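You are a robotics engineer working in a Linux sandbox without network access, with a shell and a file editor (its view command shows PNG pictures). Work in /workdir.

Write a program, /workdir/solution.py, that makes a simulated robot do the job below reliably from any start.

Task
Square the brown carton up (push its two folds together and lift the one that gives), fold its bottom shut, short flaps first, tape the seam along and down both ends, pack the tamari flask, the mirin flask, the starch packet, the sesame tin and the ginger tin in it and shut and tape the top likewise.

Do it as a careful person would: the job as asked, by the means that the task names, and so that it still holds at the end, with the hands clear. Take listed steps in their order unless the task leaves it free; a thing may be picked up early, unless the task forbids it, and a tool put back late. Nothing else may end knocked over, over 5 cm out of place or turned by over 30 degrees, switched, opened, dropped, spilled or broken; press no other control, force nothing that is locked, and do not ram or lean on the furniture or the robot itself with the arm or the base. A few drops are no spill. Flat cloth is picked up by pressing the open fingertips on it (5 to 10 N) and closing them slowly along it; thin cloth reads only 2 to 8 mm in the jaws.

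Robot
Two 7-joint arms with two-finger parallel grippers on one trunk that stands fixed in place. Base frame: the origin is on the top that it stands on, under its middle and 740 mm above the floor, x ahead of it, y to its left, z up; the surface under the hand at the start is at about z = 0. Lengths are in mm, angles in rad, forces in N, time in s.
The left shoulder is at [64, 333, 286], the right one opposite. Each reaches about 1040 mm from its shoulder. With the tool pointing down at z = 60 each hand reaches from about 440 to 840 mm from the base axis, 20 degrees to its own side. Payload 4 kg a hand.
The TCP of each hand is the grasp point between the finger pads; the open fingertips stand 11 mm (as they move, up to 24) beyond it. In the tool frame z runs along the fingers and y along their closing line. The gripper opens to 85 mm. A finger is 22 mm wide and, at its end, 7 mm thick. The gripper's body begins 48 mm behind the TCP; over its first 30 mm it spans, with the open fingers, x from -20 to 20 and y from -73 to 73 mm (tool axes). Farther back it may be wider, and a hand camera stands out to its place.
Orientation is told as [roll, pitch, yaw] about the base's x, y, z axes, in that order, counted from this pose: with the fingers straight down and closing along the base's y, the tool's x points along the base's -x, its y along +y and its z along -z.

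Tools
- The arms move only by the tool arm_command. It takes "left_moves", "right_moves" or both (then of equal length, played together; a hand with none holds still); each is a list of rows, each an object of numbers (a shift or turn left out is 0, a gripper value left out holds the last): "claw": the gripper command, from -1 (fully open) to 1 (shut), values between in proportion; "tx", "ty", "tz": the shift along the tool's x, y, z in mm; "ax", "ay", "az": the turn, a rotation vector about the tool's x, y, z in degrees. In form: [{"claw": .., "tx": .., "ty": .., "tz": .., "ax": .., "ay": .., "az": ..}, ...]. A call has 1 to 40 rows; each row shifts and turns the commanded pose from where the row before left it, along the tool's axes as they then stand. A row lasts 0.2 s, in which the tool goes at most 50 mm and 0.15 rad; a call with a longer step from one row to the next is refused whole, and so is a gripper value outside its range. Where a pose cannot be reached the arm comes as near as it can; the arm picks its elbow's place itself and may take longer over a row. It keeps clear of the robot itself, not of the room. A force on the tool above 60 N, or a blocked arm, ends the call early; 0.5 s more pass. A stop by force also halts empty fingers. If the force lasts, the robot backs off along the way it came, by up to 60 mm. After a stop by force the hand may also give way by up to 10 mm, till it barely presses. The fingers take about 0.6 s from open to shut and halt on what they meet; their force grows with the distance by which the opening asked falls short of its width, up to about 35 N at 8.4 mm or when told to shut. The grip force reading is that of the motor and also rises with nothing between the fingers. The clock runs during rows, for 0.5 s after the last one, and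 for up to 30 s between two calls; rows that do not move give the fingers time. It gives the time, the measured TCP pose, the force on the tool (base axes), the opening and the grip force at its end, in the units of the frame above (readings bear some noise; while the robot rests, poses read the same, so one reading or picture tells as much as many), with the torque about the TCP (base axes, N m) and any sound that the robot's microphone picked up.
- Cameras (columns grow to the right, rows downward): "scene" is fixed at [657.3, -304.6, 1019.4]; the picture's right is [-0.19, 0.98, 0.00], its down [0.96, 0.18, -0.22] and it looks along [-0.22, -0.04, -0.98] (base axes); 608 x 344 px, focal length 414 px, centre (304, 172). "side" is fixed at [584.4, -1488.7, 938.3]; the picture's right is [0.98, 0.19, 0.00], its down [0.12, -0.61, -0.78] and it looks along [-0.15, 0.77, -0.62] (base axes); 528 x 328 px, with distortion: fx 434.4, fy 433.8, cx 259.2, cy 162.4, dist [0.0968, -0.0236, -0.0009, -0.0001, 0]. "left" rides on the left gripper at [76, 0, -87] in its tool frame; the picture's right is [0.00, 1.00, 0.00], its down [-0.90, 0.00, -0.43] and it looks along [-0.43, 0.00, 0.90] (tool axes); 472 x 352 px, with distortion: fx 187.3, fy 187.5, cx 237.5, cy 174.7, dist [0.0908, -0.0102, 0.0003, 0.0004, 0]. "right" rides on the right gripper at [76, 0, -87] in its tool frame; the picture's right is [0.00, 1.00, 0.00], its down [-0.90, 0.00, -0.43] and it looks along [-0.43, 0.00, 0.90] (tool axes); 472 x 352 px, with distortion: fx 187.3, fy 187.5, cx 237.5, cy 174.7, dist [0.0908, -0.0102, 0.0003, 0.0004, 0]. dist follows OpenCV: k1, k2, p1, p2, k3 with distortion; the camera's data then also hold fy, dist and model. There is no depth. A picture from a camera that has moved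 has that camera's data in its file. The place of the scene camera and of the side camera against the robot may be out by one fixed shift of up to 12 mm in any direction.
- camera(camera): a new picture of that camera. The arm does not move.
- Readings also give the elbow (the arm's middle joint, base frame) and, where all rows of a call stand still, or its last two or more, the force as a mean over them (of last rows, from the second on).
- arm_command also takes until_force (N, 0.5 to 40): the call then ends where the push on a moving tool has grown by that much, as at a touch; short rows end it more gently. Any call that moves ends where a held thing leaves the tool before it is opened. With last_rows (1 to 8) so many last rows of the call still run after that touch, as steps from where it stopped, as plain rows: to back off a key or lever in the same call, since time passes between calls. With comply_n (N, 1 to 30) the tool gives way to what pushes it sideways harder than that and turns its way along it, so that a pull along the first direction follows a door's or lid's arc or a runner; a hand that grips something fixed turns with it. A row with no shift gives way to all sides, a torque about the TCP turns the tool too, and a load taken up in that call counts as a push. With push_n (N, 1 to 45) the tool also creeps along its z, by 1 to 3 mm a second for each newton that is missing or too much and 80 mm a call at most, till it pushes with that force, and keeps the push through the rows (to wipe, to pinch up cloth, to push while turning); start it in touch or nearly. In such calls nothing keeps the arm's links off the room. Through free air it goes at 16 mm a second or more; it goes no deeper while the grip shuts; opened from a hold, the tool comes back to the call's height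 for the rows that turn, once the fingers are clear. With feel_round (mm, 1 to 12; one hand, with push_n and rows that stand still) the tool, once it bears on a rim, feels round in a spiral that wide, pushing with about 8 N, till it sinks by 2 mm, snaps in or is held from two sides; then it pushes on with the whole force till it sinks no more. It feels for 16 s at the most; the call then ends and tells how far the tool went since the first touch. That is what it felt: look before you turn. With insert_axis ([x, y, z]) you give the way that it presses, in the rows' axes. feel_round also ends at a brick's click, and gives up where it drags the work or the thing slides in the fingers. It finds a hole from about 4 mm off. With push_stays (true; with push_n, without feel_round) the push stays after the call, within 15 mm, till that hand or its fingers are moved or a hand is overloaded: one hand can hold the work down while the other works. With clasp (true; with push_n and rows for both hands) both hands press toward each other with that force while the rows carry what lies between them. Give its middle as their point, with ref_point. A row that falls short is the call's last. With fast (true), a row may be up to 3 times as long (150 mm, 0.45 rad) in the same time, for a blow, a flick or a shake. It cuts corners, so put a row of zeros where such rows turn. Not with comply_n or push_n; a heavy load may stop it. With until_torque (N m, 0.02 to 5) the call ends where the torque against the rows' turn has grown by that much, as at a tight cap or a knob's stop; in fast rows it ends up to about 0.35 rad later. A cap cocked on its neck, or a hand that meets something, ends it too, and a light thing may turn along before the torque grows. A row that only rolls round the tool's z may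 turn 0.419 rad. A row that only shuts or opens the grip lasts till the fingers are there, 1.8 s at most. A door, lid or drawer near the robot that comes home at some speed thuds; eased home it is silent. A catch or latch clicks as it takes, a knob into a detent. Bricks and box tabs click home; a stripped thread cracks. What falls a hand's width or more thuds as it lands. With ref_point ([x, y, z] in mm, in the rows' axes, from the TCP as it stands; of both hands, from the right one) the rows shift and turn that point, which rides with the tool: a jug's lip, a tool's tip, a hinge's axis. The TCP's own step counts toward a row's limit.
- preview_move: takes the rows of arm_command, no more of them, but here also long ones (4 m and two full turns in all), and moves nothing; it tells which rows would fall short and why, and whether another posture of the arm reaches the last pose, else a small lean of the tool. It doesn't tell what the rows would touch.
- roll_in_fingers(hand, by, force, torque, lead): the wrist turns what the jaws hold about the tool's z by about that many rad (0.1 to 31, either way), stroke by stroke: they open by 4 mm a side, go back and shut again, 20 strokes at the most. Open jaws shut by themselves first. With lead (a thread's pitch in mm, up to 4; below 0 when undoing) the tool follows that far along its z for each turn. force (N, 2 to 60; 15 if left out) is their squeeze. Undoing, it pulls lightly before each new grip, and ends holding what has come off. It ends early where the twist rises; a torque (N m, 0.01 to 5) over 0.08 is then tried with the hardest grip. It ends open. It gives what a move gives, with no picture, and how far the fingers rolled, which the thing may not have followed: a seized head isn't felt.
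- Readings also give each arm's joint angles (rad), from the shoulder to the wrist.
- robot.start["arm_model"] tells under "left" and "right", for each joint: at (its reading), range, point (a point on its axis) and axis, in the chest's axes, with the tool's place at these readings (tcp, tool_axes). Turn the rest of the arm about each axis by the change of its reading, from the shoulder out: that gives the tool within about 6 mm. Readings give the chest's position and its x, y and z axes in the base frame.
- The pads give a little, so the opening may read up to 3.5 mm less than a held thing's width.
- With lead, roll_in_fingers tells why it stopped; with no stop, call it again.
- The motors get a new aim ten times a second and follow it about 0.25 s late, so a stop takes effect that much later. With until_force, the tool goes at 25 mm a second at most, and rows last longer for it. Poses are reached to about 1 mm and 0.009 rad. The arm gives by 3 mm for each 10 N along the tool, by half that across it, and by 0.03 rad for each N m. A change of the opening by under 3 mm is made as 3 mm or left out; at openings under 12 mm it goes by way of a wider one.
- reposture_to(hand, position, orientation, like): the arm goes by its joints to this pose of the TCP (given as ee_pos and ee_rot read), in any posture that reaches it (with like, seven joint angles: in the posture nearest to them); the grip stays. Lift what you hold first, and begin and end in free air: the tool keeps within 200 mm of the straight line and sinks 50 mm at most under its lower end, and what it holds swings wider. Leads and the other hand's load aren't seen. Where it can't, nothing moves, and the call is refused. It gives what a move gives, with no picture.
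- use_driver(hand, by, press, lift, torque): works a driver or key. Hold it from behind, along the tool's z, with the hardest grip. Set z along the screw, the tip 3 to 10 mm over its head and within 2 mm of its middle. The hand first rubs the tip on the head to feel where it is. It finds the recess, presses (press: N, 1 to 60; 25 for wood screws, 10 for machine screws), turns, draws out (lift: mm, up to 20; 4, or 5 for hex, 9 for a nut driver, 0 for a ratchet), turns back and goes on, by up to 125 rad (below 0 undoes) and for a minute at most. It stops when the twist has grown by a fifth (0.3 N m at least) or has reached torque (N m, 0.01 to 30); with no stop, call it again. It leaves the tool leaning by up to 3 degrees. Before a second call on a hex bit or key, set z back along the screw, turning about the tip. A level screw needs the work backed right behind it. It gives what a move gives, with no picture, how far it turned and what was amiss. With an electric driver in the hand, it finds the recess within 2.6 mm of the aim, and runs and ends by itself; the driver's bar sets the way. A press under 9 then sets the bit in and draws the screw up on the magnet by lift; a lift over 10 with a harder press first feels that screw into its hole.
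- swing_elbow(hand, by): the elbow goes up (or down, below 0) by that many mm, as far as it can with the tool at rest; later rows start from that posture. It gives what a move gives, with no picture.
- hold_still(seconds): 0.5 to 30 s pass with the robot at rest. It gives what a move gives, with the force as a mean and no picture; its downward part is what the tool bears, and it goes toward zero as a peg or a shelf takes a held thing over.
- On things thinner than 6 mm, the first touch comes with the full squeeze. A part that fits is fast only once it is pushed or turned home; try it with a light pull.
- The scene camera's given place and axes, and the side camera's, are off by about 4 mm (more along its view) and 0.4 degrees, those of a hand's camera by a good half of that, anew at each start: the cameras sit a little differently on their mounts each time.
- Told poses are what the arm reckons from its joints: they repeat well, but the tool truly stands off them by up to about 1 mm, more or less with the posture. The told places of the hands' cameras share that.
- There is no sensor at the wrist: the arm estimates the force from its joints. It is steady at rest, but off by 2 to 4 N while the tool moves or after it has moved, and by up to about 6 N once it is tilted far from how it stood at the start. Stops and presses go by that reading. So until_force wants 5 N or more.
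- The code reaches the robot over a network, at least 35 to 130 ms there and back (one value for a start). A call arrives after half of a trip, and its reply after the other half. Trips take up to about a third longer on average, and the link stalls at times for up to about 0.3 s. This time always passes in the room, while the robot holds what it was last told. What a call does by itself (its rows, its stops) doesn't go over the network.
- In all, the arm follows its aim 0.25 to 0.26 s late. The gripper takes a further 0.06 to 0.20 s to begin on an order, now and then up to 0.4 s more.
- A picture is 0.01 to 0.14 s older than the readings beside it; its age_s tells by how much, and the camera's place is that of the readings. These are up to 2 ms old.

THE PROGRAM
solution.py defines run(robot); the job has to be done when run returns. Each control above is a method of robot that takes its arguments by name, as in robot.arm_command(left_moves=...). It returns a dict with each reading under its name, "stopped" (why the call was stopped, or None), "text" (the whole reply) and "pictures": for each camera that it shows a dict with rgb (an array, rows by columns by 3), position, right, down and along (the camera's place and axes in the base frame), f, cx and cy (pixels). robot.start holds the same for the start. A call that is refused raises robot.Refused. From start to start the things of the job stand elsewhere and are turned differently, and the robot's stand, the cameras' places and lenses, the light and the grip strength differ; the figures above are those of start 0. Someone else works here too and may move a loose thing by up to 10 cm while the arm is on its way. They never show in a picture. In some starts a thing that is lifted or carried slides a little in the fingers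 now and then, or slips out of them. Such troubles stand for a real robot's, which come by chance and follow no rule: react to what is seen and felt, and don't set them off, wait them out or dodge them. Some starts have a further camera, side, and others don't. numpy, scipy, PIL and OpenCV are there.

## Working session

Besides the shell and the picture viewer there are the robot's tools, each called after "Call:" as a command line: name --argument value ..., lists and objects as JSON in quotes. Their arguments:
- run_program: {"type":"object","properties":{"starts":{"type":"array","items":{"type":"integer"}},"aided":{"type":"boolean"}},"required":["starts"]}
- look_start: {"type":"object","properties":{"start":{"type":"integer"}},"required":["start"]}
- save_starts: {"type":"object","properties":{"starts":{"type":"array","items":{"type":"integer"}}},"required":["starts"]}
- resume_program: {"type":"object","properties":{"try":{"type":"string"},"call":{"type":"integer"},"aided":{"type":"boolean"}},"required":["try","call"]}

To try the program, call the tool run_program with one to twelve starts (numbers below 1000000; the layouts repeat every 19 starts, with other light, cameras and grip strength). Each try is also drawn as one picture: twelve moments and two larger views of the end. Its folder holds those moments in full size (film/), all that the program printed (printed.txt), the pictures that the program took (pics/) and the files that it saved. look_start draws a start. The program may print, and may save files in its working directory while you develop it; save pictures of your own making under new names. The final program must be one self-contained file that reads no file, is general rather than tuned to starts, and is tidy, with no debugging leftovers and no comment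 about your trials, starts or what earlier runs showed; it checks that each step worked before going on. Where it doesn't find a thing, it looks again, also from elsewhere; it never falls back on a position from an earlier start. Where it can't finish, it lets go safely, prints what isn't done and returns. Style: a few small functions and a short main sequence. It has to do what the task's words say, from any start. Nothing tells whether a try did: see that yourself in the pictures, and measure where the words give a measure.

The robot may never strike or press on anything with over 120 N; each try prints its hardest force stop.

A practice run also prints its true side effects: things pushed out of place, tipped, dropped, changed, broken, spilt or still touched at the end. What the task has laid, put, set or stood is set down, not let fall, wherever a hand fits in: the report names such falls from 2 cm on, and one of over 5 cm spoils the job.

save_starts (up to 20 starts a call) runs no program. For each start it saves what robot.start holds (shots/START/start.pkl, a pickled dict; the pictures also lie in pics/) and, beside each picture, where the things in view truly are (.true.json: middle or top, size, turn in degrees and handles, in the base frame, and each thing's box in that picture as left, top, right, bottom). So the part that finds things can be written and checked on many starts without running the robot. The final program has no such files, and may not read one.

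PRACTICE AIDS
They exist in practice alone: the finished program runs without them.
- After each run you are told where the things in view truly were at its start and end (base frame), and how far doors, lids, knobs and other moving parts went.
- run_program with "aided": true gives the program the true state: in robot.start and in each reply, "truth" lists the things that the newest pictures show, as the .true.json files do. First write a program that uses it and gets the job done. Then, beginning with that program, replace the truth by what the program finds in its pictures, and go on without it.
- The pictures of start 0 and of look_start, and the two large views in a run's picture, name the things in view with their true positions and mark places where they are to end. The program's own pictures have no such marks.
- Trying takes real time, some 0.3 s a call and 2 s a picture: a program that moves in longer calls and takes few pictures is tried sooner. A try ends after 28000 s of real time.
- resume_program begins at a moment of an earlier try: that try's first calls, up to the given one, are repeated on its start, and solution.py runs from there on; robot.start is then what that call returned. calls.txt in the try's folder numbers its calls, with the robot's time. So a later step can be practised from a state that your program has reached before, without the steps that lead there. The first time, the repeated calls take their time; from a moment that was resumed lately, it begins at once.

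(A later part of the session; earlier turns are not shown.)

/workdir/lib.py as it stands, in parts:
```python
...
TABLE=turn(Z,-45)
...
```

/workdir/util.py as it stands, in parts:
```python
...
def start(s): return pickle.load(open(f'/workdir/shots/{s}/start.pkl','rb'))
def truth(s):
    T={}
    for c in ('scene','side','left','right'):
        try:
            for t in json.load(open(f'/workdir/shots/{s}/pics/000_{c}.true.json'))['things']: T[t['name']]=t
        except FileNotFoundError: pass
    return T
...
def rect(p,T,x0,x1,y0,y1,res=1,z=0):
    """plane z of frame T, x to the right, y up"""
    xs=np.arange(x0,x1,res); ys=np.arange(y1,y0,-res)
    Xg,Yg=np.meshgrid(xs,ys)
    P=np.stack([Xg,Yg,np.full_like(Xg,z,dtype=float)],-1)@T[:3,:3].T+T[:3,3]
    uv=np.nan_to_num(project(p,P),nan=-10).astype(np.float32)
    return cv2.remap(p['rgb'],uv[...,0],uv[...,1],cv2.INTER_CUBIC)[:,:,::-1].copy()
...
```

```bash
cd /workdir; cat steps.py; cat solution.py
```

```text
from plan import *
L,R=HANDS
def upright(F): return F@shift(0,0,121)@turn(Z,180)@turn(X,-90)
OPEN=TABLE@shift(230,225,0)@turn(Z,105)
WORK=TABLE@shift(250,145,0)@turn(Z,120)
def st(b,tag,F=WORK,cam='side'): b.show(tag,F=F); b.pic(cam,tag); b.carton(F)
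def raise_flap(b):
    C=flat_frame(b)
    def straddle(a,w,press): return C@shift(60,-40,13-press)@turn(X,-a)@aim([0,-w/2,tip(w)],-Z,x=X)
    T=straddle(-5,85,0)
    goto(b,R,shift(0,0,100)@T); b.go(R,[shift(0,0,5)@T,straddle(-5,85,6)],step=20)
    b.go(R,straddle(-5,78,6),74,wait=2)
    for a,w in ((25,72),(45,70),(62,66)): b.go(R,[blend(b.cmd[R],straddle(a,w+4,6),.5),straddle(a,w+4,6)],w,ang=.07)
    b.go(R,straddle(62,85,0),85,wait=3)
    b.go(R,[b.cmd[R]@shift(0,0,-40),shift(0,0,100)@b.cmd[R]@shift(0,0,-40)]); b.pic('side')
back=lambda F,th: pinch(flap(panels(upright(F),th)['back'],-28),0,55)
front=lambda F,th,a=-3: pinch(flap(panels(upright(F),th)['front'],a),-70,55)
def carry(b):
    K=flat_frame(b)@shift(0,0,6.5)
    G=pinch(flap(panels(K,2)['back'],-30),0,55)
    glide(b,R,shift(0,0,60)@G@shift(0,0,-60)); b.go(R,G@shift(0,0,-60),24); b.go(R,G,step=15); b.grip(R,0)
    hold(R,FLAT,inv(K)@G); b.go(R,shift(0,0,250)@G)
    glide(b,L,TABLE@aim([80,240,400],-Z,x=Y))
    V=lambda u,v,y: TABLE@shift(u,v,310)@turn(Z,y)@aim([0,0,0],-Z,x=X)
    b.go(R,[V(680,-120,-10),V(490,20,-35),V(330,150,-65),shift(0,0,60)@back(OPEN,2)]); b.go(R,back(OPEN,2),step=20); hold(R,None)
def square(b):
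    b.grip(L,20); glide(b,L,shift(0,0,60)@front(OPEN,2,0),20); b.go(L,front(OPEN,2,0),step=15); b.grip(L,0)
    ts=np.linspace(2,135,20); b.move([front(OPEN,t) for t in ts],[back(OPEN,t) for t in ts],step=10,wait=10)
    overbent(b)
def overbent(b):
    ts=np.linspace(135,90,8); b.move([front(OPEN,t) for t in ts],[back(OPEN,t) for t in ts],step=10)
    Fs=[shift(0,0,4*np.sin(s*np.pi))@blend(OPEN,WORK,s) for s in np.linspace(0,1,6)]
    b.move([front(F,90) for F in Fs],[back(F,90) for F in Fs],step=10)
    b.move(b.cmd[L],b.cmd[R],claw={L:20,R:20},wait=2); b.move(b.cmd[L]@shift(0,0,-70),b.cmd[R]@shift(0,0,-70),step=20)
def poke(F,x,y,z,spin,lx=0,ly=0,w=0):
    """fingertips at x,y,z; wrist leaning toward +x and +y by lx, ly"""
    return F@aim([x,y,z],[-np.tan(np.radians(lx)),-np.tan(np.radians(ly)),-1],x=[np.cos(np.radians(spin)),np.sin(np.radians(spin)),0])@shift(0,0,-tip(w))
def short_flaps(b,F,z0):
    path=((-28,95,0),(-28,52,0),(10,50,.3),(35,32,.7),(50,5,1),(52,-36,1))
    Lp=[poke(F,102-i,0,z0+z,0,25*k) for i,z,k in path]; Rp=[poke(F,i-102,0,z0+z,180,-8*k,-20*k) for i,z,k in path]
    b.move(shift(0,0,10)@b.cmd[L],shift(0,0,10)@b.cmd[R],claw={L:0,R:0})
    b.move(Lp[0],Rp[0]); st(b,'ready')
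    b.move(Lp[1:5],Rp[1:5],step=12,wait=2); st(b,'flat')
    b.move(Lp[5],Rp[5],step=8,wait=10); st(b,'deep')
    b.move([Lp[4],shift(0,0,100)@Lp[4]],[Rp[4],shift(0,0,100)@Rp[4]],step=20); st(b,'short')
def press(F,x,y,z,psi,lean,w,cam=1):
    """lowest edge of the fingertips at x,y,z; wrist leaning away from heading psi"""
    return F@shift(x,y,z)@turn(Z,psi)@turn(Y,-lean)@aim([10*np.sign(lean),0,tip(w)],-Z,x=cam*X)
def must(ok):
    if not ok: raise RuntimeError('stopped')
def tilt(psi,lean,cam=1): return turn(Z,psi)@turn(Y,-lean)@aim([0,0,0],-Z,x=cam*X)
def touch(F,O,P,n=Z,w=0):
    """fingertips, turned as O, against the plane through P with normal n"""
    k=np.abs(np.asarray(n)@O[:3,:3]); return F@shift(np.asarray(P)+np.asarray(n)*(10*k[0]+(w/2+6)*k[1]))@O@shift(0,0,-tip(w))
def onflap(F,O,side,z0,x,a,r,off=0):
    s,c=np.sin(np.radians(a)),np.cos(np.radians(a)); n=np.array([0,side*c,s])
    return touch(F,O,np.array([x,side*(72-r*s),z0+r*c])+(2+off)*n,n)
def long_flaps(b,F,z0,a0=-29):
    OL=tilt(245,35,-1); OH=tilt(300,25,-1); OR=tilt(40,35,1)
    Rh=lambda z: touch(F,tilt(90,18),[0,-35-max(0,z-20)*.4,z0+z],w=85)
    b.move(shift(F[:3,1]*60)@b.cmd[L],shift(F[:3,1]*-80)@b.cmd[R],claw={R:85}); glide(b,L,onflap(F,OL,1,z0,0,0,110,20)); glide(b,R,Rh(90),85)
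    must(b.move([onflap(F,OL,1,z0,0,0,62,15)]*2,[Rh(25),Rh(-28)],step=20)); st(b,'l0')
    must(b.go(L,[onflap(F,OL,1,z0,0,a,62-a/4) for a in range(0,31,10)],step=8,wait=2)); st(b,'l1')
    must(b.go(L,[onflap(F,OL,1,z0,0,a,62-a/4) for a in range(40,91,10)],step=12,wait=2)); st(b,'l2')
    must(b.go(R,[Rh(20),Rh(90)],step=20)); b.go(R,onflap(F,OR,-1,z0,20,a0,120,40),0)
    must(b.go(L,[onflap(F,blend(OL,OH,s),1,z0,-40*s,90,40) for s in (.25,.5,.75,1)]+[onflap(F,OH,1,z0,-40,90,40,-6)],step=8,wait=2)); st(b,'l3')
    must(b.go(R,[onflap(F,OR,-1,z0,20,a0,55,15)]+[onflap(F,OR,-1,z0,20,a,52-a/20) for a in np.linspace(a0,90,12)]+[onflap(F,OR,-1,z0,35,90,47,-3)],step=12,wait=2)); st(b,'l4')
    b.go(L,touch(F,OH,[-55,0,z0+2],w=65),65,step=8,wait=2); st(b,'l5')
    b.go(L,touch(F,OH,[-55,0,z0-3],w=65),step=8,wait=2); b.go(R,touch(F,OR,[40,-45,z0+80])); st(b,'l6')
GH=gun_hand(-55,-3.5,39)
def fetch_gun(b):
    b.go(R,[shift(TABLE[:3,:3]@[100,-30,50])@b.cmd[R],TABLE@aim([450,60,330],-Z,x=[1,1,0])],55)
    glide(b,R,TABLE@aim([880,-60,230],[.4,.3,-1],x=[.4,1,0]),55); b.pic(R,'gun')
    t=dict(centre=at(TABLE,[965,26,29]),yaw=45)
    G=pose(t['centre'])@turn(Z,t['yaw']); print(tab(G[:3,3]),t['yaw'])
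    b.go(R,G@GH@shift(0,0,-60)); must(b.go(R,G@GH,step=10)); b.show('at',[R]); b.grip(R,0); b.show('held',[R]); hold(R,GUN,GH)
    b.go(R,shift(0,0,20)@G@GH,step=10); b.go(R,[TABLE@shift(800,-20,200)@turn(Z,90)@GH])
    b.pic(R,'inhand'); print([(n,b.truth[n]) for n in b.fresh if 'tape' in n]); return GH
def to_tape(b,F,top,H):
    A=b.cmd[R]; B=gun_at(F,125,top+60,80)@H
    M=blend(A,B,.7); M[:3,3]=at(TABLE,[420,120,380])
    b.go(R,[M,B])
class Roll:
    def __init__(s,b,F,top,H,now): s.b,s.F,s.top,s.H,s.now=b,F,top,H,np.array(now,float)
    def __call__(s,*p,step=5,**kw):
        path=[]
        for k in p:
            k=np.array(k,float); d=k-s.now; n=int(max(np.hypot(*d[:2])/step,abs(d[2])/2))+1
            path+=[gun_at(s.F,x,s.top+z,a)@s.H for x,z,a in (s.now+d*(i+1)/n for i in range(n))]; s.now=k
        must(s.b.go(R,path,**kw))
    def say(s,tag=''):
        b=s.b; G=inv(s.F)@b.tool(R)@inv(s.H)
        print(f"   {tag} cmd{s.now} roller{at(G,ROLLER)-[0,0,s.top]} F{b.force(R)@s.F[:3,:3]} My{np.array(b.r['right_wrist_torque'])@s.F[:3,1]:.2f} w{b.width(R):.1f} L{b.force(L)@s.F[:3,:3]}")
def stow_gun(b):
    G=TABLE@shift(965,26,29)@turn(Z,90); up=TABLE@shift(800,-20,200)@turn(Z,90)@GH
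    M=blend(b.cmd[R],up,.4); M[:3,3]=at(TABLE,[520,40,300])
    b.go(R,[M,up,shift(0,0,25)@G@GH]); must(b.go(R,G@GH,step=5)); b.grip(R,55); hold(R,None); b.go(R,[G@GH@shift(0,0,-70),TABLE@aim([800,-60,250],[.3,.3,-1],x=[.4,1,0])])
def ori(lx,ly,spin): return turn(X,-ly)@turn(Y,lx)@aim([0,0,0],-Z,x=[np.cos(np.radians(spin)),np.sin(np.radians(spin)),0])
def Cf(u,v,z,y): return TABLE@shift(u,v,z)@turn(Z,y)
LAND=Cf(265,160,0,85)
def flip(b,F,sq=4):
    sin=lambda a:np.sin(np.radians(a))
    def P(C,ly,beta,roll,off):
        l=touch(C,ori(-20,ly,90),[0,74+off,-10*sin(ly)],Y)
        return l,touch(C@turn(Y,roll),ori(0,-beta,90),[0,-74-off,np.sign(90-beta)*10*(1-sin(beta))],-Y,60)
    def go(*k,**kw):
        path=[k[0]]
        for a,c in zip(k,k[1:]):
            n=int(max(gap(a[0],c[0])[0]/25,*np.abs(np.subtract(a[1:4],c[1:4]))/5))+1
            path+=[(blend(a[0],c[0],s),*(np.array(a[1:])*(1-s)+np.array(c[1:])*s)) for s in np.arange(1,n+1)/n]
        l,r=zip(*[P(*a) for a in path]); must(b.move(list(l),list(r),**kw))
    A=F@shift(0,0,89); M=Cf(295,110,205,68); E=LAND@shift(0,0,80); up=lambda C,z:shift(0,0,z)@C
    l,r=P(A,20,17,0,15); b.grip(L,0); glide(b,L,up(l,110)); goto(b,R,up(r,150),60); b.grip(R,60); print(b.q(R).round(2).tolist())
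    go((A,20,17,0,15)); go((A,20,17,0,-sq),step=4,wait=2); st(b,'clasp',F)
    go((A,20,17,0,-sq),(up(A,60),20,17,0,-sq),(blend(up(A,110),M,.7),22,30,0,-sq),(M,34,65,RS*25,-sq)); st(b,'level',M); print(b.q(R).round(2).tolist())
    go((M,34,65,RS*25,-sq),(M,34,90,RS*90,-sq),(M,34,115,RS*155,-sq)); st(b,'rolled',M); print(b.q(R).round(2).tolist())
    go((M,34,115,RS*155,-sq),(blend(M,E,.3),26,140,RS*180,-sq),(up(E,15),20,155,RS*180,-sq)); st(b,'above',LAND); print(b.q(R).round(2).tolist())
    go((E,20,155,RS*180,-sq),step=4,wait=1); go((E,20,155,RS*180,20),step=10); go((up(E,130),20,155,RS*180,20)); st(b,'flipped',LAND)
RS=1
def watch(eye,target):
    d=np.subtract(target,eye); return TABLE@aim(eye,d,y=Z)@turn(X,-10)@inv(CAM)
VIEW={L:watch([130,340,430],[235,150,90]),R:watch([430,60,430],[235,150,90])}
NV=[0]
def box_frame(b,near,order=(L,R)):
    for h in order: b.grip(h,85); goto(b,h,VIEW[h],85)
    if not b.real: return near
    NV[0]+=1
    for h in HANDS: b.pic(h,f'view{NV[0]}{h}')
    t=b.truth['brown carton inside']; assert 'brown carton inside' in b.fresh
    y0=np.degrees(np.arctan2(near[1,0],near[0,0])); y=y0+(t['yaw']-y0+90)%180-90
    F=pose([*t['top'][:2],0])@turn(Z,y); print('   box off',at(inv(near),F[:3,3]),round(y-y0,1)); return F
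def shove(b,F,G):
    P=lambda F,z:(touch(F,ori(0,0,270),[102,0,z]),touch(F,ori(0,0,90),[-102,0,z]))
    l,r=P(F,200); b.move(b.cmd[L],b.cmd[R],claw={L:40,R:40}); goto(b,R,r,40); goto(b,L,l,40)
    must(b.move(*P(F,130),step=20)); b.move(*P(F,130),claw={L:0,R:0},wait=3); b.show('pinched',F=F)
    l,r=zip(*[P(blend(F,G,s),132) for s in np.linspace(0,1,8)]); must(b.move(list(l),list(r),step=12,wait=2)); b.show('shoved',F=G)
    b.move(*P(G,130),claw={L:25,R:25},wait=2); b.move(*P(G,200))
def splay_pose(F,side,a,r,face,off=0):
    s,c=np.sin(np.radians(a)),np.cos(np.radians(a)); n=face*np.array([0,side*c,-s])
    return touch(F,ori(-12*(side>0),12*side,0 if side<0 else 180),np.array([0,side*(72+r*s),98+r*c])+(2+off)*n,n)
def splay(b,F):
    P=lambda *k:[splay_pose(F,s,*k) for s in (1,-1)]
    b.move(b.cmd[L],b.cmd[R],claw={L:0,R:0}); l,r=P(0,110,-1,6); goto(b,L,l); goto(b,R,r)
    l,r=zip(*[P(0,52,-1,6)]+[P(a,52,-1) for a in range(0,106,7)]); must(b.move(list(l),list(r),step=12,wait=5)); st(b,'splayed',F)
    l,r=zip(*[P(a,52,-1) for a in range(91,34,-14)]+[P(35,130,-1)]); must(b.move(list(l),list(r),step=20)); st(b,'rest',F)
def unsplay(b,F,a0=62):
    def P(a,off=0,up=0):
        s,c=np.sin(np.radians(a)),np.cos(np.radians(a))
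        return [touch(F,ori(-12*(k>0),10*k,0 if k<0 else 180),[0,k*(72+72*s+2+off),98+72*c-18+up],k*Y) for k in (1,-1)]
    b.move(b.cmd[L],b.cmd[R],claw={L:0,R:0}); l,r=P(a0,14,90); goto(b,R,r); goto(b,L,l)
    l,r=zip(*[P(a0,14)]+[P(a) for a in np.linspace(a0,0,10)]); must(b.move(list(l),list(r),step=12,wait=3)); st(b,'unsplay',F)
    l,r=zip(P(0,15),P(0,15,60)); must(b.move(list(l),list(r))); st(b,'unsplayed',F)
GOODS={'starch packet':(75,45,36),'tamari flask':(108,33,33),'mirin flask':(108,33,33),'sesame tin':(45,45,38),'ginger tin':(43,43,40)}
def grasp_for(b,name,things,F):
    l,w,h=GOODS[name]; o=[]; C=things[name]
    for yaw in range(0,360,180 if l>w else 30):
        for pitch in (0,8,-8,16,-16,24,-24):
            T=C@turn(Z,yaw)@shift(0,0,h-18)@turn(Y,pitch)@aim([0,0,tip(w)],-Z,x=X); q=srs(R,T)
            if q is None: continue
            c=clear(R,q,w+20); c.pop('goods'); c.pop('table'); A=np.vstack(balls(R,q,w+20))
            for n,G in things.items():
                if n!=name: s=np.array(GOODS[n]); c[n]=(boxdist(at(inv(G),A[:,:3]),-s*[.5,.5,0],s*[.5,.5,1])-A[:,3]).min()+15
            c['box']=(boxdist(at(inv(F),A[:,:3]),np.array([-104,-136,0]),np.array([104,136,145]))-A[:,3]).min()+10
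            c['joint']=jmargin(R,q)*200; m=min(c.values())
            o.append((abs(pitch)/8+max(0,25-m)/3+abs(q[6])*.1,pitch,m,T,q))
    k=min(o,key=lambda a:a[0]); print('  grasp',name,'pitch',k[1],'clear %.0f'%k[2],k[4].round(2).tolist()); return k[1],k[3],k[4]
def put(b,F,name,x,y,floor,spin,lean,slide=0):
    """lean about the tool's x, the wrist going toward the middle"""
    l,w,h=GOODS[name]; a=np.radians(abs(lean))
    O=ori(lean,0,90) if spin else ori(0,lean,0)
    T=F@shift(x,y,floor+h/2*np.cos(a)+w/2*np.sin(a))@O@shift(0,0,18-h/2-tip(w)); A=shift(F[:3,0]*slide)@T
    goto(b,R,A@shift(0,0,-215),w); must(b.go(R,[A@shift(0,0,-25)],step=25)); must(b.go(R,[A@shift(0,0,-4),T@shift(0,0,-4),T],step=5,wait=2)); b.show('put '+name,[R],F)
    b.grip(R,w+7); b.go(R,T@shift(0,0,-30),step=8); b.go(R,T@shift(0,0,-200))
def pack(b,F):
    if b.real: b.pic('scene'); b.pic('side'); tr=b.truth
    else:
        from util import truth; tr=truth(3)
    things={n:pose([*tr[n]['centre'][:2],0])@turn(Z,tr[n]['yaw']) for n in GOODS}
    goto(b,L,TABLE@aim([-30,270,400],-Z,x=Y))
    for name,*k in (('tamari flask',72,-8,8,1,-25),('mirin flask',31,-8,8,1,0),('starch packet',-63,-8,8,1,25),('sesame tin',-19,33,4,0,-20),('ginger tin',-19,-33,4,0,20)):
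        l,w,h=GOODS[name]; pitch,T,q=grasp_for(b,name,things,F)
        b.grip(R,w+20); goto(b,R,shift(0,0,200)@T,w); b.go(R,T@shift(0,0,-50)); must(b.go(R,T,step=15)); b.grip(R,0); b.go(R,shift(0,0,210)@T); things.pop(name)
        put(b,F,name,*k); b.pic(R,name.split()[0]); b.carton(F)
        if b.real: print('   ',[(n[:3],at(inv(F),b.truth[n]['centre']),b.truth[n].get('tilt')) for n in GOODS if n not in things and n in b.truth])

def short_flaps(b,F,z0):
    path=((-28,95,0),(-28,52,0),(10,50,.3),(35,32,.7),(50,5,1),(52,-33,1))
    Lp=[poke(F,102-i,0,z0+z,0,25*k) for i,z,k in path]; Rp=[poke(F,i-102,0,z0+z,180,-8*k,-20*k) for i,z,k in path]
    b.move(b.cmd[L],b.cmd[R],claw={L:0,R:0}); goto(b,R,Rp[0]); goto(b,L,Lp[0],sw=15)
    must(b.move(Lp[1:5],Rp[1:5],step=12,wait=2))
    must(b.move(Lp[5],Rp[5],step=8,wait=10)); st(b,'deep')
    b.move([Lp[4],shift(0,0,100)@Lp[4]],[Rp[4],shift(0,0,100)@Rp[4]],step=20); st(b,'short')
def long_flaps(b,F,z0,af,ab):
    OH=tilt(302,26,-1); OR=tilt(38,33,1)
    Rh=lambda z: touch(F,tilt(90,15),[0,-38,z0+z],w=85)
    b.move(shift(F[:3,1]*60)@b.cmd[L],shift(F[:3,1]*-60)@b.cmd[R],claw={R:85}); goto(b,L,onflap(F,OH,1,z0,-30,af,105,0)); goto(b,R,Rh(100),85)
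    must(b.move([onflap(F,OH,1,z0,-30,af,60,12)]*2,[Rh(25),Rh(-12)],step=20)); st(b,'l0')
    must(b.go(L,[onflap(F,OH,1,z0,-30,a,55-a/6) for a in np.linspace(af,30,6)],step=8,wait=2)); st(b,'l1')
    must(b.go(L,[onflap(F,OH,1,z0,-30,a,55-a/6) for a in range(40,91,10)]+[onflap(F,OH,1,z0,-30,90,40,-4)],step=12,wait=2)); st(b,'l2')
    must(b.go(R,[Rh(20),Rh(100)],step=20)); b.go(R,onflap(F,OR,-1,z0,20,ab,105,14),0); st(b,'l3')
    must(b.go(R,[onflap(F,OR,-1,z0,20,ab,55,12)]+[onflap(F,OR,-1,z0,25,a,52-a/20) for a in np.linspace(ab,90,12)]+[onflap(F,OR,-1,z0,25,90,47,-4)],step=12,wait=2)); st(b,'l4')
    b.go(L,touch(F,OH,[-55,0,z0+3],w=65),65,step=8,wait=2); st(b,'l5')
    b.go(L,touch(F,OH,[-55,0,z0-3],w=65),step=8,wait=2); b.go(R,touch(F,OR,[40,-45,z0+80])); st(b,'l6')

def tape(b,F,top,H):
    OH=tilt(302,26,-1); r=Roll(b,F,top,H,(125,60,80))
    r((127,30,82),(127,-65,82),step=20); r((100,-65,82),step=3,wait=2); r.say('wall'); r((100,-5,82),(98,4,82),(60,4,80)); r.say('top'); st(b,'t1')
    b.go(L,[touch(F,OH,[-55,0,top+30],w=85),touch(F,OH,[40,105,top+70],w=85)],85); st(b,'t2')
    r((-15,1,55)); r.say(); r((-90,-2,30.5)); r.say('near')
    b.go(L,[touch(F,OH,[45,0,top+30],w=85),touch(F,OH,[45,0,top-6],w=85)],step=15); st(b,'t3')
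    r((-105,-2,30),(-112,-3,30),(-117,-8,30),(-117,-16,30),step=3); r.say('round')
    ax=(b.cmd[R][:3,:3].T@F[:3,0]).tolist(); b.go(R,b.cmd[R],wait=4,push_n=7,insert_axis=ax); r.say('push')
    b.go(R,shift(0,0,-44)@b.cmd[R],step=4,push_n=7,insert_axis=ax); r.say('down'); st(b,'t4')
    c=at(inv(F)@b.cmd[R]@inv(H),ROLLER); r.now=np.array([c[0],c[2]-top,30]); r((c[0],c[2]-top,54)); r.say('cut')
    r((c[0]-40,c[2]-top,54),(-170,60,50),step=20); st(b,'t5')
def inspect(b,F,top,tag=''):
    w=lambda e,t:F@aim(e,np.subtract(t,e),y=Z)@turn(X,-15)@inv(CAM)
    goto(b,L,w([215,40,top+110],[100,0,top-30]),85,sw=15); b.pic(L,'far'+tag); b.go(L,shift(0,0,150)@b.cmd[L]); goto(b,L,VIEW[L],85)
    goto(b,R,w([-205,-80,top+130],[-100,0,top-30]),85); b.pic(R,'near'+tag); b.pic(L,'top'+tag)
import sys; sys.path.insert(0,'/workdir')
from steps import *
def run(robot):
    b=Bot(robot); F=WORK@shift(-4,8,0); hold(R,GUN,GH)
    stow_gun(b); b.go(L,shift(0,0,150)@b.cmd[L],85); b.grip(R,85); inspect(b,F,100)
```

```bash
cd /workdir; ls runs | tail -30; ls runs/050* runs/051* runs/052* runs/053*; cat mont.py; python - <<'E'
from util import *
s=start(3); print(s.keys()); print({k:{a:(b if a!='rgb' else b.shape) for a,b in v.items()} for k,v in s['pictures'].items()})
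for n,t in truth(3).items(): print(t)
E
```

```text
024_start1
025_start1
026_start3
027_start3
028_start3
029_start3
030_start3
031_start3
032_start3
033_start3
034_start3
035_start3
036_start3
037_start3
038_start3
039_start3
040_start3
041_start3
042_start3
043_start3
044_start3
045_start3
046_start3
047_start3
048_start3
049_start3
050_start3
051_start3
052_start3
053_start3
runs/050_start3:
back.pkl
back.png
calls.txt
end.state
film
film.png
ginger.pkl
ginger.png
mirin.pkl
mirin.png
paths.log
pics
printed.txt
rest.pkl
rest.png
sesame.pkl
sesame.png
solution.py
splayed.pkl
splayed.png
starch.pkl
starch.png
start.state
tamari.pkl
tamari.png
unsplay.pkl
unsplay.png
unsplayed.pkl
unsplayed.png
view1left.pkl
view1left.png
view1right.pkl
view1right.png
view2left.pkl
view2left.png
view2right.pkl
view2right.png
view3left.pkl
view3left.png
view3right.pkl
view3right.png
view4left.pkl
view4left.png
view4right.pkl
view4right.png
view5left.pkl
view5left.png
view5right.pkl
view5right.png

runs/051_start3:
back.pkl
back.png
calls.txt
end.state
film
film.png
ginger.pkl
ginger.png
mirin.pkl
mirin.png
paths.log
pics
printed.txt
sesame.pkl
sesame.png
solution.py
starch.pkl
starch.png
start.state
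tamari.pkl
tamari.png
unsplay.pkl
unsplay.png
unsplayed.pkl
unsplayed.png
view1left.pkl
view1left.png
view1right.pkl
view1right.png
view2left.pkl
view2left.png
view2right.pkl
view2right.png
view3left.pkl
view3left.png
view3right.pkl
view3right.png

runs/052_start3:
calls.txt
deep.pkl
deep.png
end.state
film
film.png
gun.pkl
gun.png
inhand.pkl
inhand.png
l0.pkl
l0.png
l1.pkl
l1.png
l2.pkl
l2.png
l3.pkl
l3.png
l4.pkl
l4.png
l5.pkl
l5.png
l6.pkl
l6.png
mid.state
paths.log
pics
printed.txt
short.pkl
short.png
solution.py
start.state
t1.pkl
t1.png
t2.pkl
t2.png
t3.pkl
t3.png
t4.pkl
t4.png
t5.pkl
t5.png

runs/053_start3:
calls.txt
far.pkl
far.png
film
film.png
near.pkl
near.png
paths.log
pics
printed.txt
solution.py
start.state
top.pkl
top.png
import sys, cv2, numpy as np
# usage: mont.py out scale cols files...
out,k,cols=sys.argv[1],float(sys.argv[2]),int(sys.argv[3])
ims=[]
for f in sys.argv[4:]:
    box=None
    if ':' in f: f,b=f.split(':'); box=list(map(int,b.split(',')))
    im=cv2.imread(f)
    if box: im=im[box[1]:box[3],box[0]:box[2]]
    im=cv2.resize(im,None,fx=k,fy=k,interpolation=cv2.INTER_CUBIC if k>=1 else cv2.INTER_AREA)
    cv2.putText(im,f.split('/')[-1][:-4],(3,14),0,.5,(0,255,0),1); ims.append(im)
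H=max(i.shape[0] for i in ims); W=max(i.shape[1] for i in ims)
ims=[cv2.copyMakeBorder(i,0,H-i.shape[0],0,W-i.shape[1],0) for i in ims]
while len(ims)%cols: ims.append(np.zeros_like(ims[0]))
cv2.imwrite(out,np.vstack([np.hstack(ims[i:i+cols]) for i in range(0,len(ims),cols)]))
dict_keys(['stopped', 'text', 't', 'left_ee_pos', 'left_ee_rot', 'left_force', 'left_wrist_torque', 'left_gripper_width', 'left_grip_force', 'left_joint angles', 'left_elbow', 'right_ee_pos', 'right_ee_rot', 'right_force', 'right_wrist_torque', 'right_gripper_width', 'right_grip_force', 'right_joint angles', 'right_elbow', 'chest position', 'chest axes', 'pictures', 'arm_model'])
{'scene': {'position': array([  41.4, -677.6, 1373.4]), 'right': array([ 0.4764, -0.8792,  0.    ]), 'down': array([-0.8434, -0.457 , -0.2825]), 'along': array([ 0.2484,  0.1346, -0.9593]), 'f': 472.6, 'cx': 304.0, 'cy': 172.0, 'age_s': 0.045, 'rgb': (344, 608, 3)}, 'right': {'position': array([ 346.6, -509.4,  343.6]), 'right': array([ 1.2e-03,  1.0e+00, -5.0e-04]), 'down': array([ 9.029e-01, -8.000e-04,  4.298e-01]), 'along': array([ 0.4298, -0.0011, -0.9029]), 'f': 187.3, 'cx': 237.5, 'cy': 174.7, 'fy': 187.5, 'dist': array([ 0.0908, -0.0102,  0.0003,  0.0004,  0.    ]), 'model': 'radial', 'age_s': 0.028, 'rgb': (352, 472, 3)}, 'left': {'position': array([298.3, -34.7, 346.8]), 'right': array([-5.e-04,  1.e+00, -1.e-04]), 'down': array([9.037e-01, 5.000e-04, 4.282e-01]), 'along': array([ 4.282e-01,  1.000e-04, -9.037e-01]), 'f': 187.3, 'cx': 237.5, 'cy': 174.7, 'fy': 187.5, 'dist': array([ 0.0908, -0.0102,  0.0003,  0.0004,  0.    ]), 'model': 'radial', 'age_s': 0.051, 'rgb': (352, 472, 3)}, 'side': {'position': array([  710.6, -1173.1,   647.9]), 'right': array([0.899, 0.438, 0.   ]), 'down': array([ 0.2492, -0.5115, -0.8223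]), 'along': array([-0.3602,  0.7392, -0.569 ]), 'f': 412.2, 'cx': 259.2, 'cy': 162.4, 'fy': 411.6, 'dist': array([ 0.0968, -0.0236, -0.0009, -0.0001,  0.    ]), 'model': 'radial', 'age_s': 0.028, 'rgb': (328, 528, 3)}}
{'name': 'brown carton', 'centre': [422.0, -502.0, 2.0], 'size': [200.0, 96.0, 4.0], 'yaw': -53.0, 'tilt': 0, 'foot_top_z': [0.0, 4.0]}
{'name': 'tamari flask', 'centre': [211.0, -491.0, 17.0], 'size': [108.0, 33.0, 33.0], 'yaw': -105.0, 'tilt': 0, 'foot_top_z': [0.0, 33.0]}
{'name': 'brown carton inside', 'top': [389.0, -527.0, 74.0], 'size': [188.0, 128.0], 'yaw': -53.0}
{'name': 'mirin flask', 'centre': [281.0, -375.0, 17.0], 'size': [108.0, 33.0, 33.0], 'yaw': -45.0, 'tilt': 0, 'foot_top_z': [0.0, 33.0], 'box': [298, -10, 391, 65]}
{'name': 'starch packet', 'centre': [331.0, -287.0, 18.0], 'size': [75.0, 45.0, 36.0], 'yaw': 30.0, 'tilt': 0, 'foot_top_z': [0.0, 36.0], 'box': [360, 21, 430, 102]}
{'name': 'sesame tin', 'centre': [398.0, -211.0, 19.0], 'size': [45.0, 45.0, 38.0], 'yaw': -22.0, 'tilt': 0, 'foot_top_z': [0.0, 38.0], 'box': [402, 97, 461, 132]}
{'name': 'ginger tin', 'centre': [503.0, -323.0, 20.0], 'size': [43.0, 43.0, 40.0], 'yaw': -163.0, 'tilt': 0, 'foot_top_z': [0.0, 40.0], 'box': [321, 161, 355, 191]}
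{'name': 'brown carton left wall', 'centre': [404.0, -478.0, 8.0], 'moves': 'turns', 'axis': [-0.8, -0.6, 0.0], 'pivot': [446.0, -534.0, 9.0], 'now': 2.0, 'shut_open': [90.0, 0.0], 'box': [206, 66, 305, 163]}
{'name': 'brown carton left bottom flap', 'centre': [340.0, -526.0, 8.0], 'handles': [[332.0, -560.0, 9.0]], 'moves': 'turns', 'axis': [0.6, -0.8, 0.03], 'pivot': [369.0, -505.0, 8.0], 'now': 0.0, 'shut_open': [90.0, 0.0], 'box': [176, 18, 275, 124]}
{'name': 'brown carton left top flap', 'centre': [468.0, -430.0, 8.0], 'handles': [[490.0, -414.0, 8.0]], 'moves': 'turns', 'axis': [-0.6, 0.8, -0.03], 'pivot': [440.0, -452.0, 8.0], 'now': 0.0, 'shut_open': [90.0, 0.0], 'box': [239, 117, 322, 189]}
{'name': 'brown carton front bottom flap', 'centre': [355.0, -552.0, 2.0], 'handles': [[314.0, -543.0, 2.0]], 'moves': 'turns', 'axis': [-0.6, 0.8, 0.0], 'pivot': [384.0, -531.0, 2.0], 'now': 0.0, 'shut_open': [90.0, 0.0], 'box': [172, 16, 247, 123]}
{'name': 'brown carton front top flap', 'centre': [490.0, -452.0, 2.0], 'handles': [[511.0, -436.0, 2.0]], 'moves': 'turns', 'axis': [0.6, -0.8, 0.0], 'pivot': [461.0, -473.0, 2.0], 'now': 0.0, 'shut_open': [90.0, 0.0], 'box': [238, 150, 320, 190]}
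{'name': 'brown carton back wall', 'centre': [506.0, -614.0, 11.0], 'moves': 'turns', 'axis': [-0.8, -0.6, 0.0], 'pivot': [566.0, -695.0, 9.0], 'now': 178.0, 'shut_open': [90.0, 0.0], 'box': [126, 121, 239, 216]}
{'name': 'brown carton back bottom flap', 'centre': [439.0, -664.0, 11.0], 'handles': [[436.0, -707.0, 11.0]], 'moves': 'turns', 'axis': [0.6, -0.8, 0.0], 'pivot': [467.0, -643.0, 11.0], 'now': 0.0, 'shut_open': [90.0, 0.0], 'box': [92, 84, 203, 184]}
{'name': 'brown carton back top flap', 'centre': [573.0, -564.0, 11.0], 'handles': [[595.0, -548.0, 11.0]], 'moves': 'turns', 'axis': [-0.6, 0.8, 0.0], 'pivot': [545.0, -586.0, 11.0], 'now': 0.0, 'shut_open': [90.0, 0.0], 'box': [165, 166, 258, 237]}
{'name': 'brown carton right wall', 'centre': [524.0, -639.0, 4.0], 'moves': 'turns', 'axis': [-0.8, -0.6, 0.0], 'pivot': [482.0, -582.0, 4.0], 'now': 2.0, 'shut_open': [90.0, 0.0]}
```

View /workdir/start0/pics/000_scene.png

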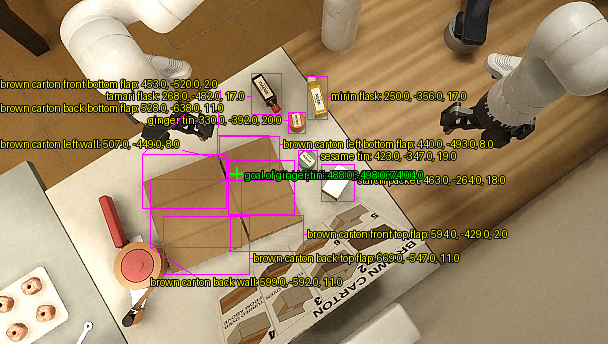

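```bash
cd /workdir; python mont.py v/m.png 1 4 runs/050_start3/view{1,2,3,4}{left,right}.png runs/051_start3/view{1,3}{left,right}.png
```

```text
(no output)
```

View /workdir/v/m.png

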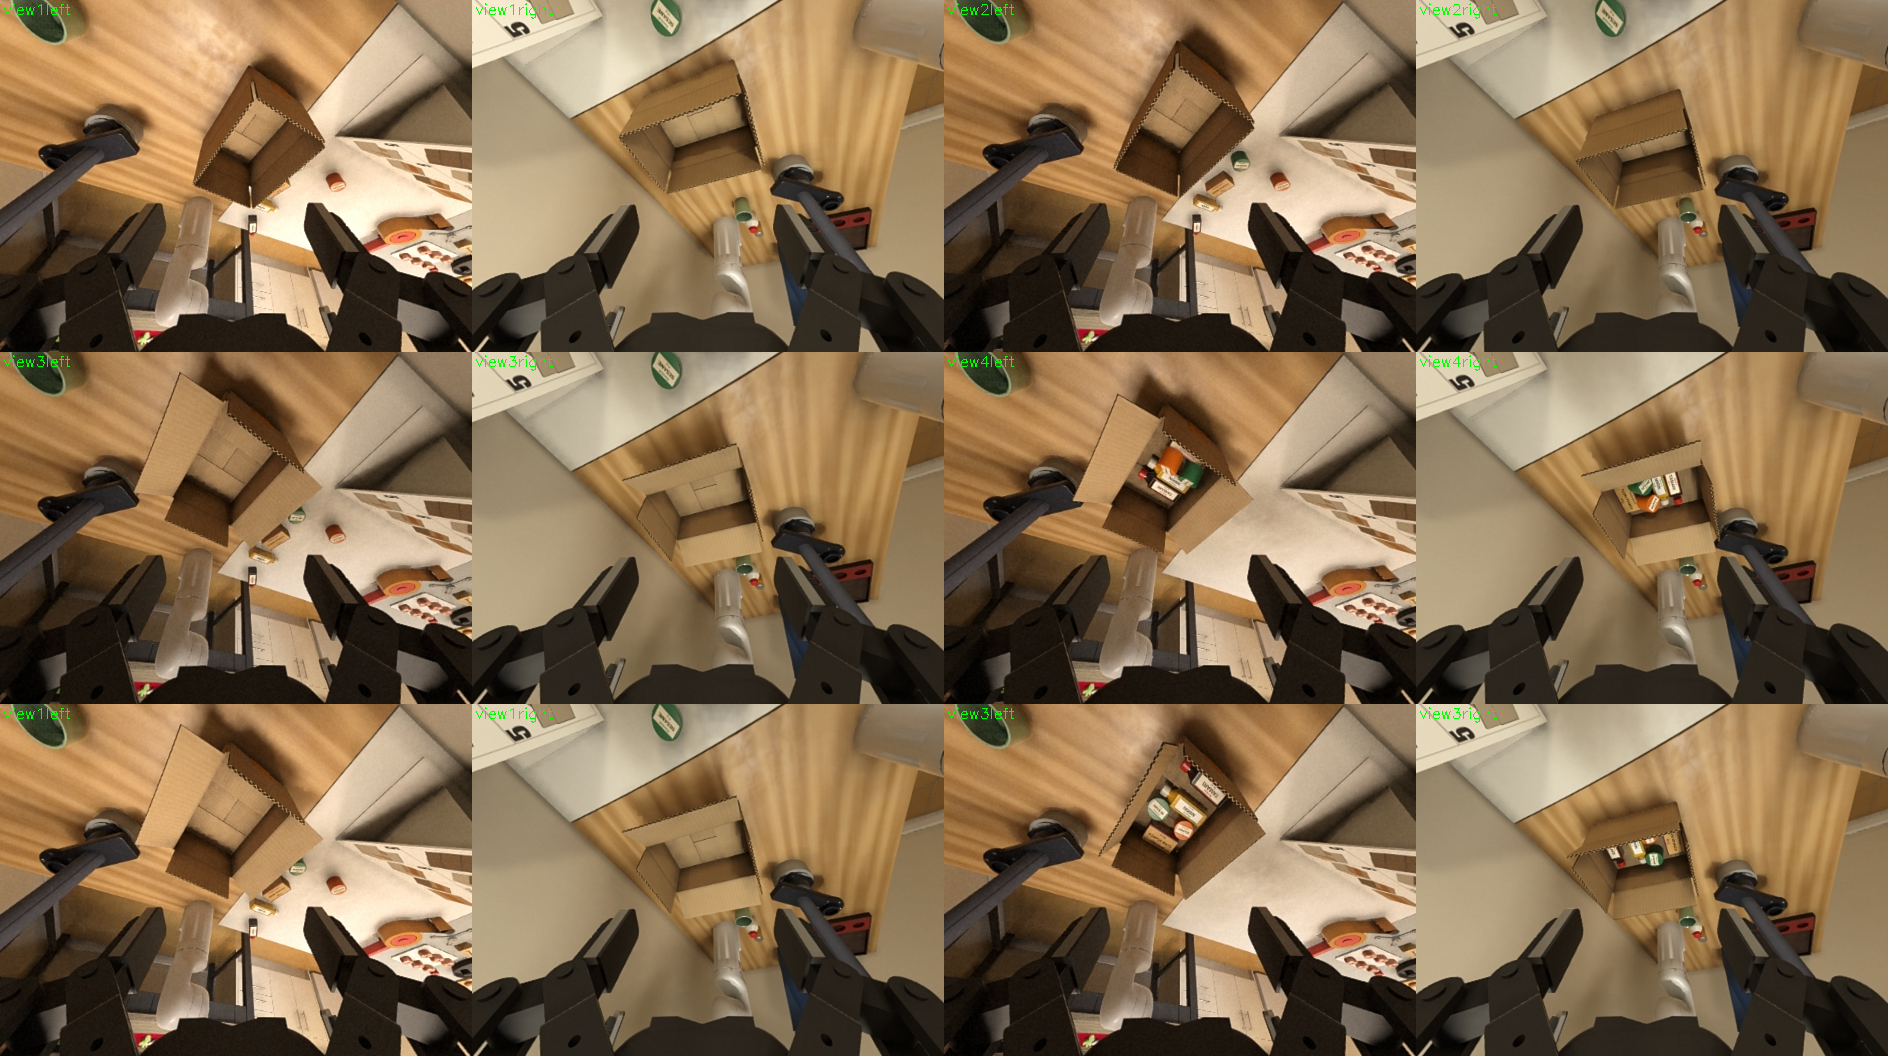

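```bash
cd /workdir; grep -h "tape" runs/052_start3/printed.txt | head -3 | cut -c1-600; python - <<'E'
from util import *
from lib import *
ims=[]
for k in range(19):
    p=start(k)['pictures']['scene']
    im=rect(p,TABLE,330,1400,-330,330,res=2.6,z=30); cv2.putText(im,str(k),(5,20),0,.7,(0,255,0),2); ims.append(im)
ims.append(ims[0]*0)
cv2.imwrite('v/m.png',np.vstack([np.hstack(ims[i:i+4]) for i in range(0,20,4)]))
E
python mont.py v/m2.png 2 2 runs/052_start3/gun.png runs/052_start3/inhand.png
```

```text
[('red tape gun', {'name': 'red tape gun', 'centre': [550.0, -583.0, 200.0], 'size': [307.0, 125.0, 58.0], 'yaw': 45.0, 'tilt': 1, 'foot_top_z': [170.0, 231.0], 'handles': [[496.0, -661.0, 201.0]]})]
```

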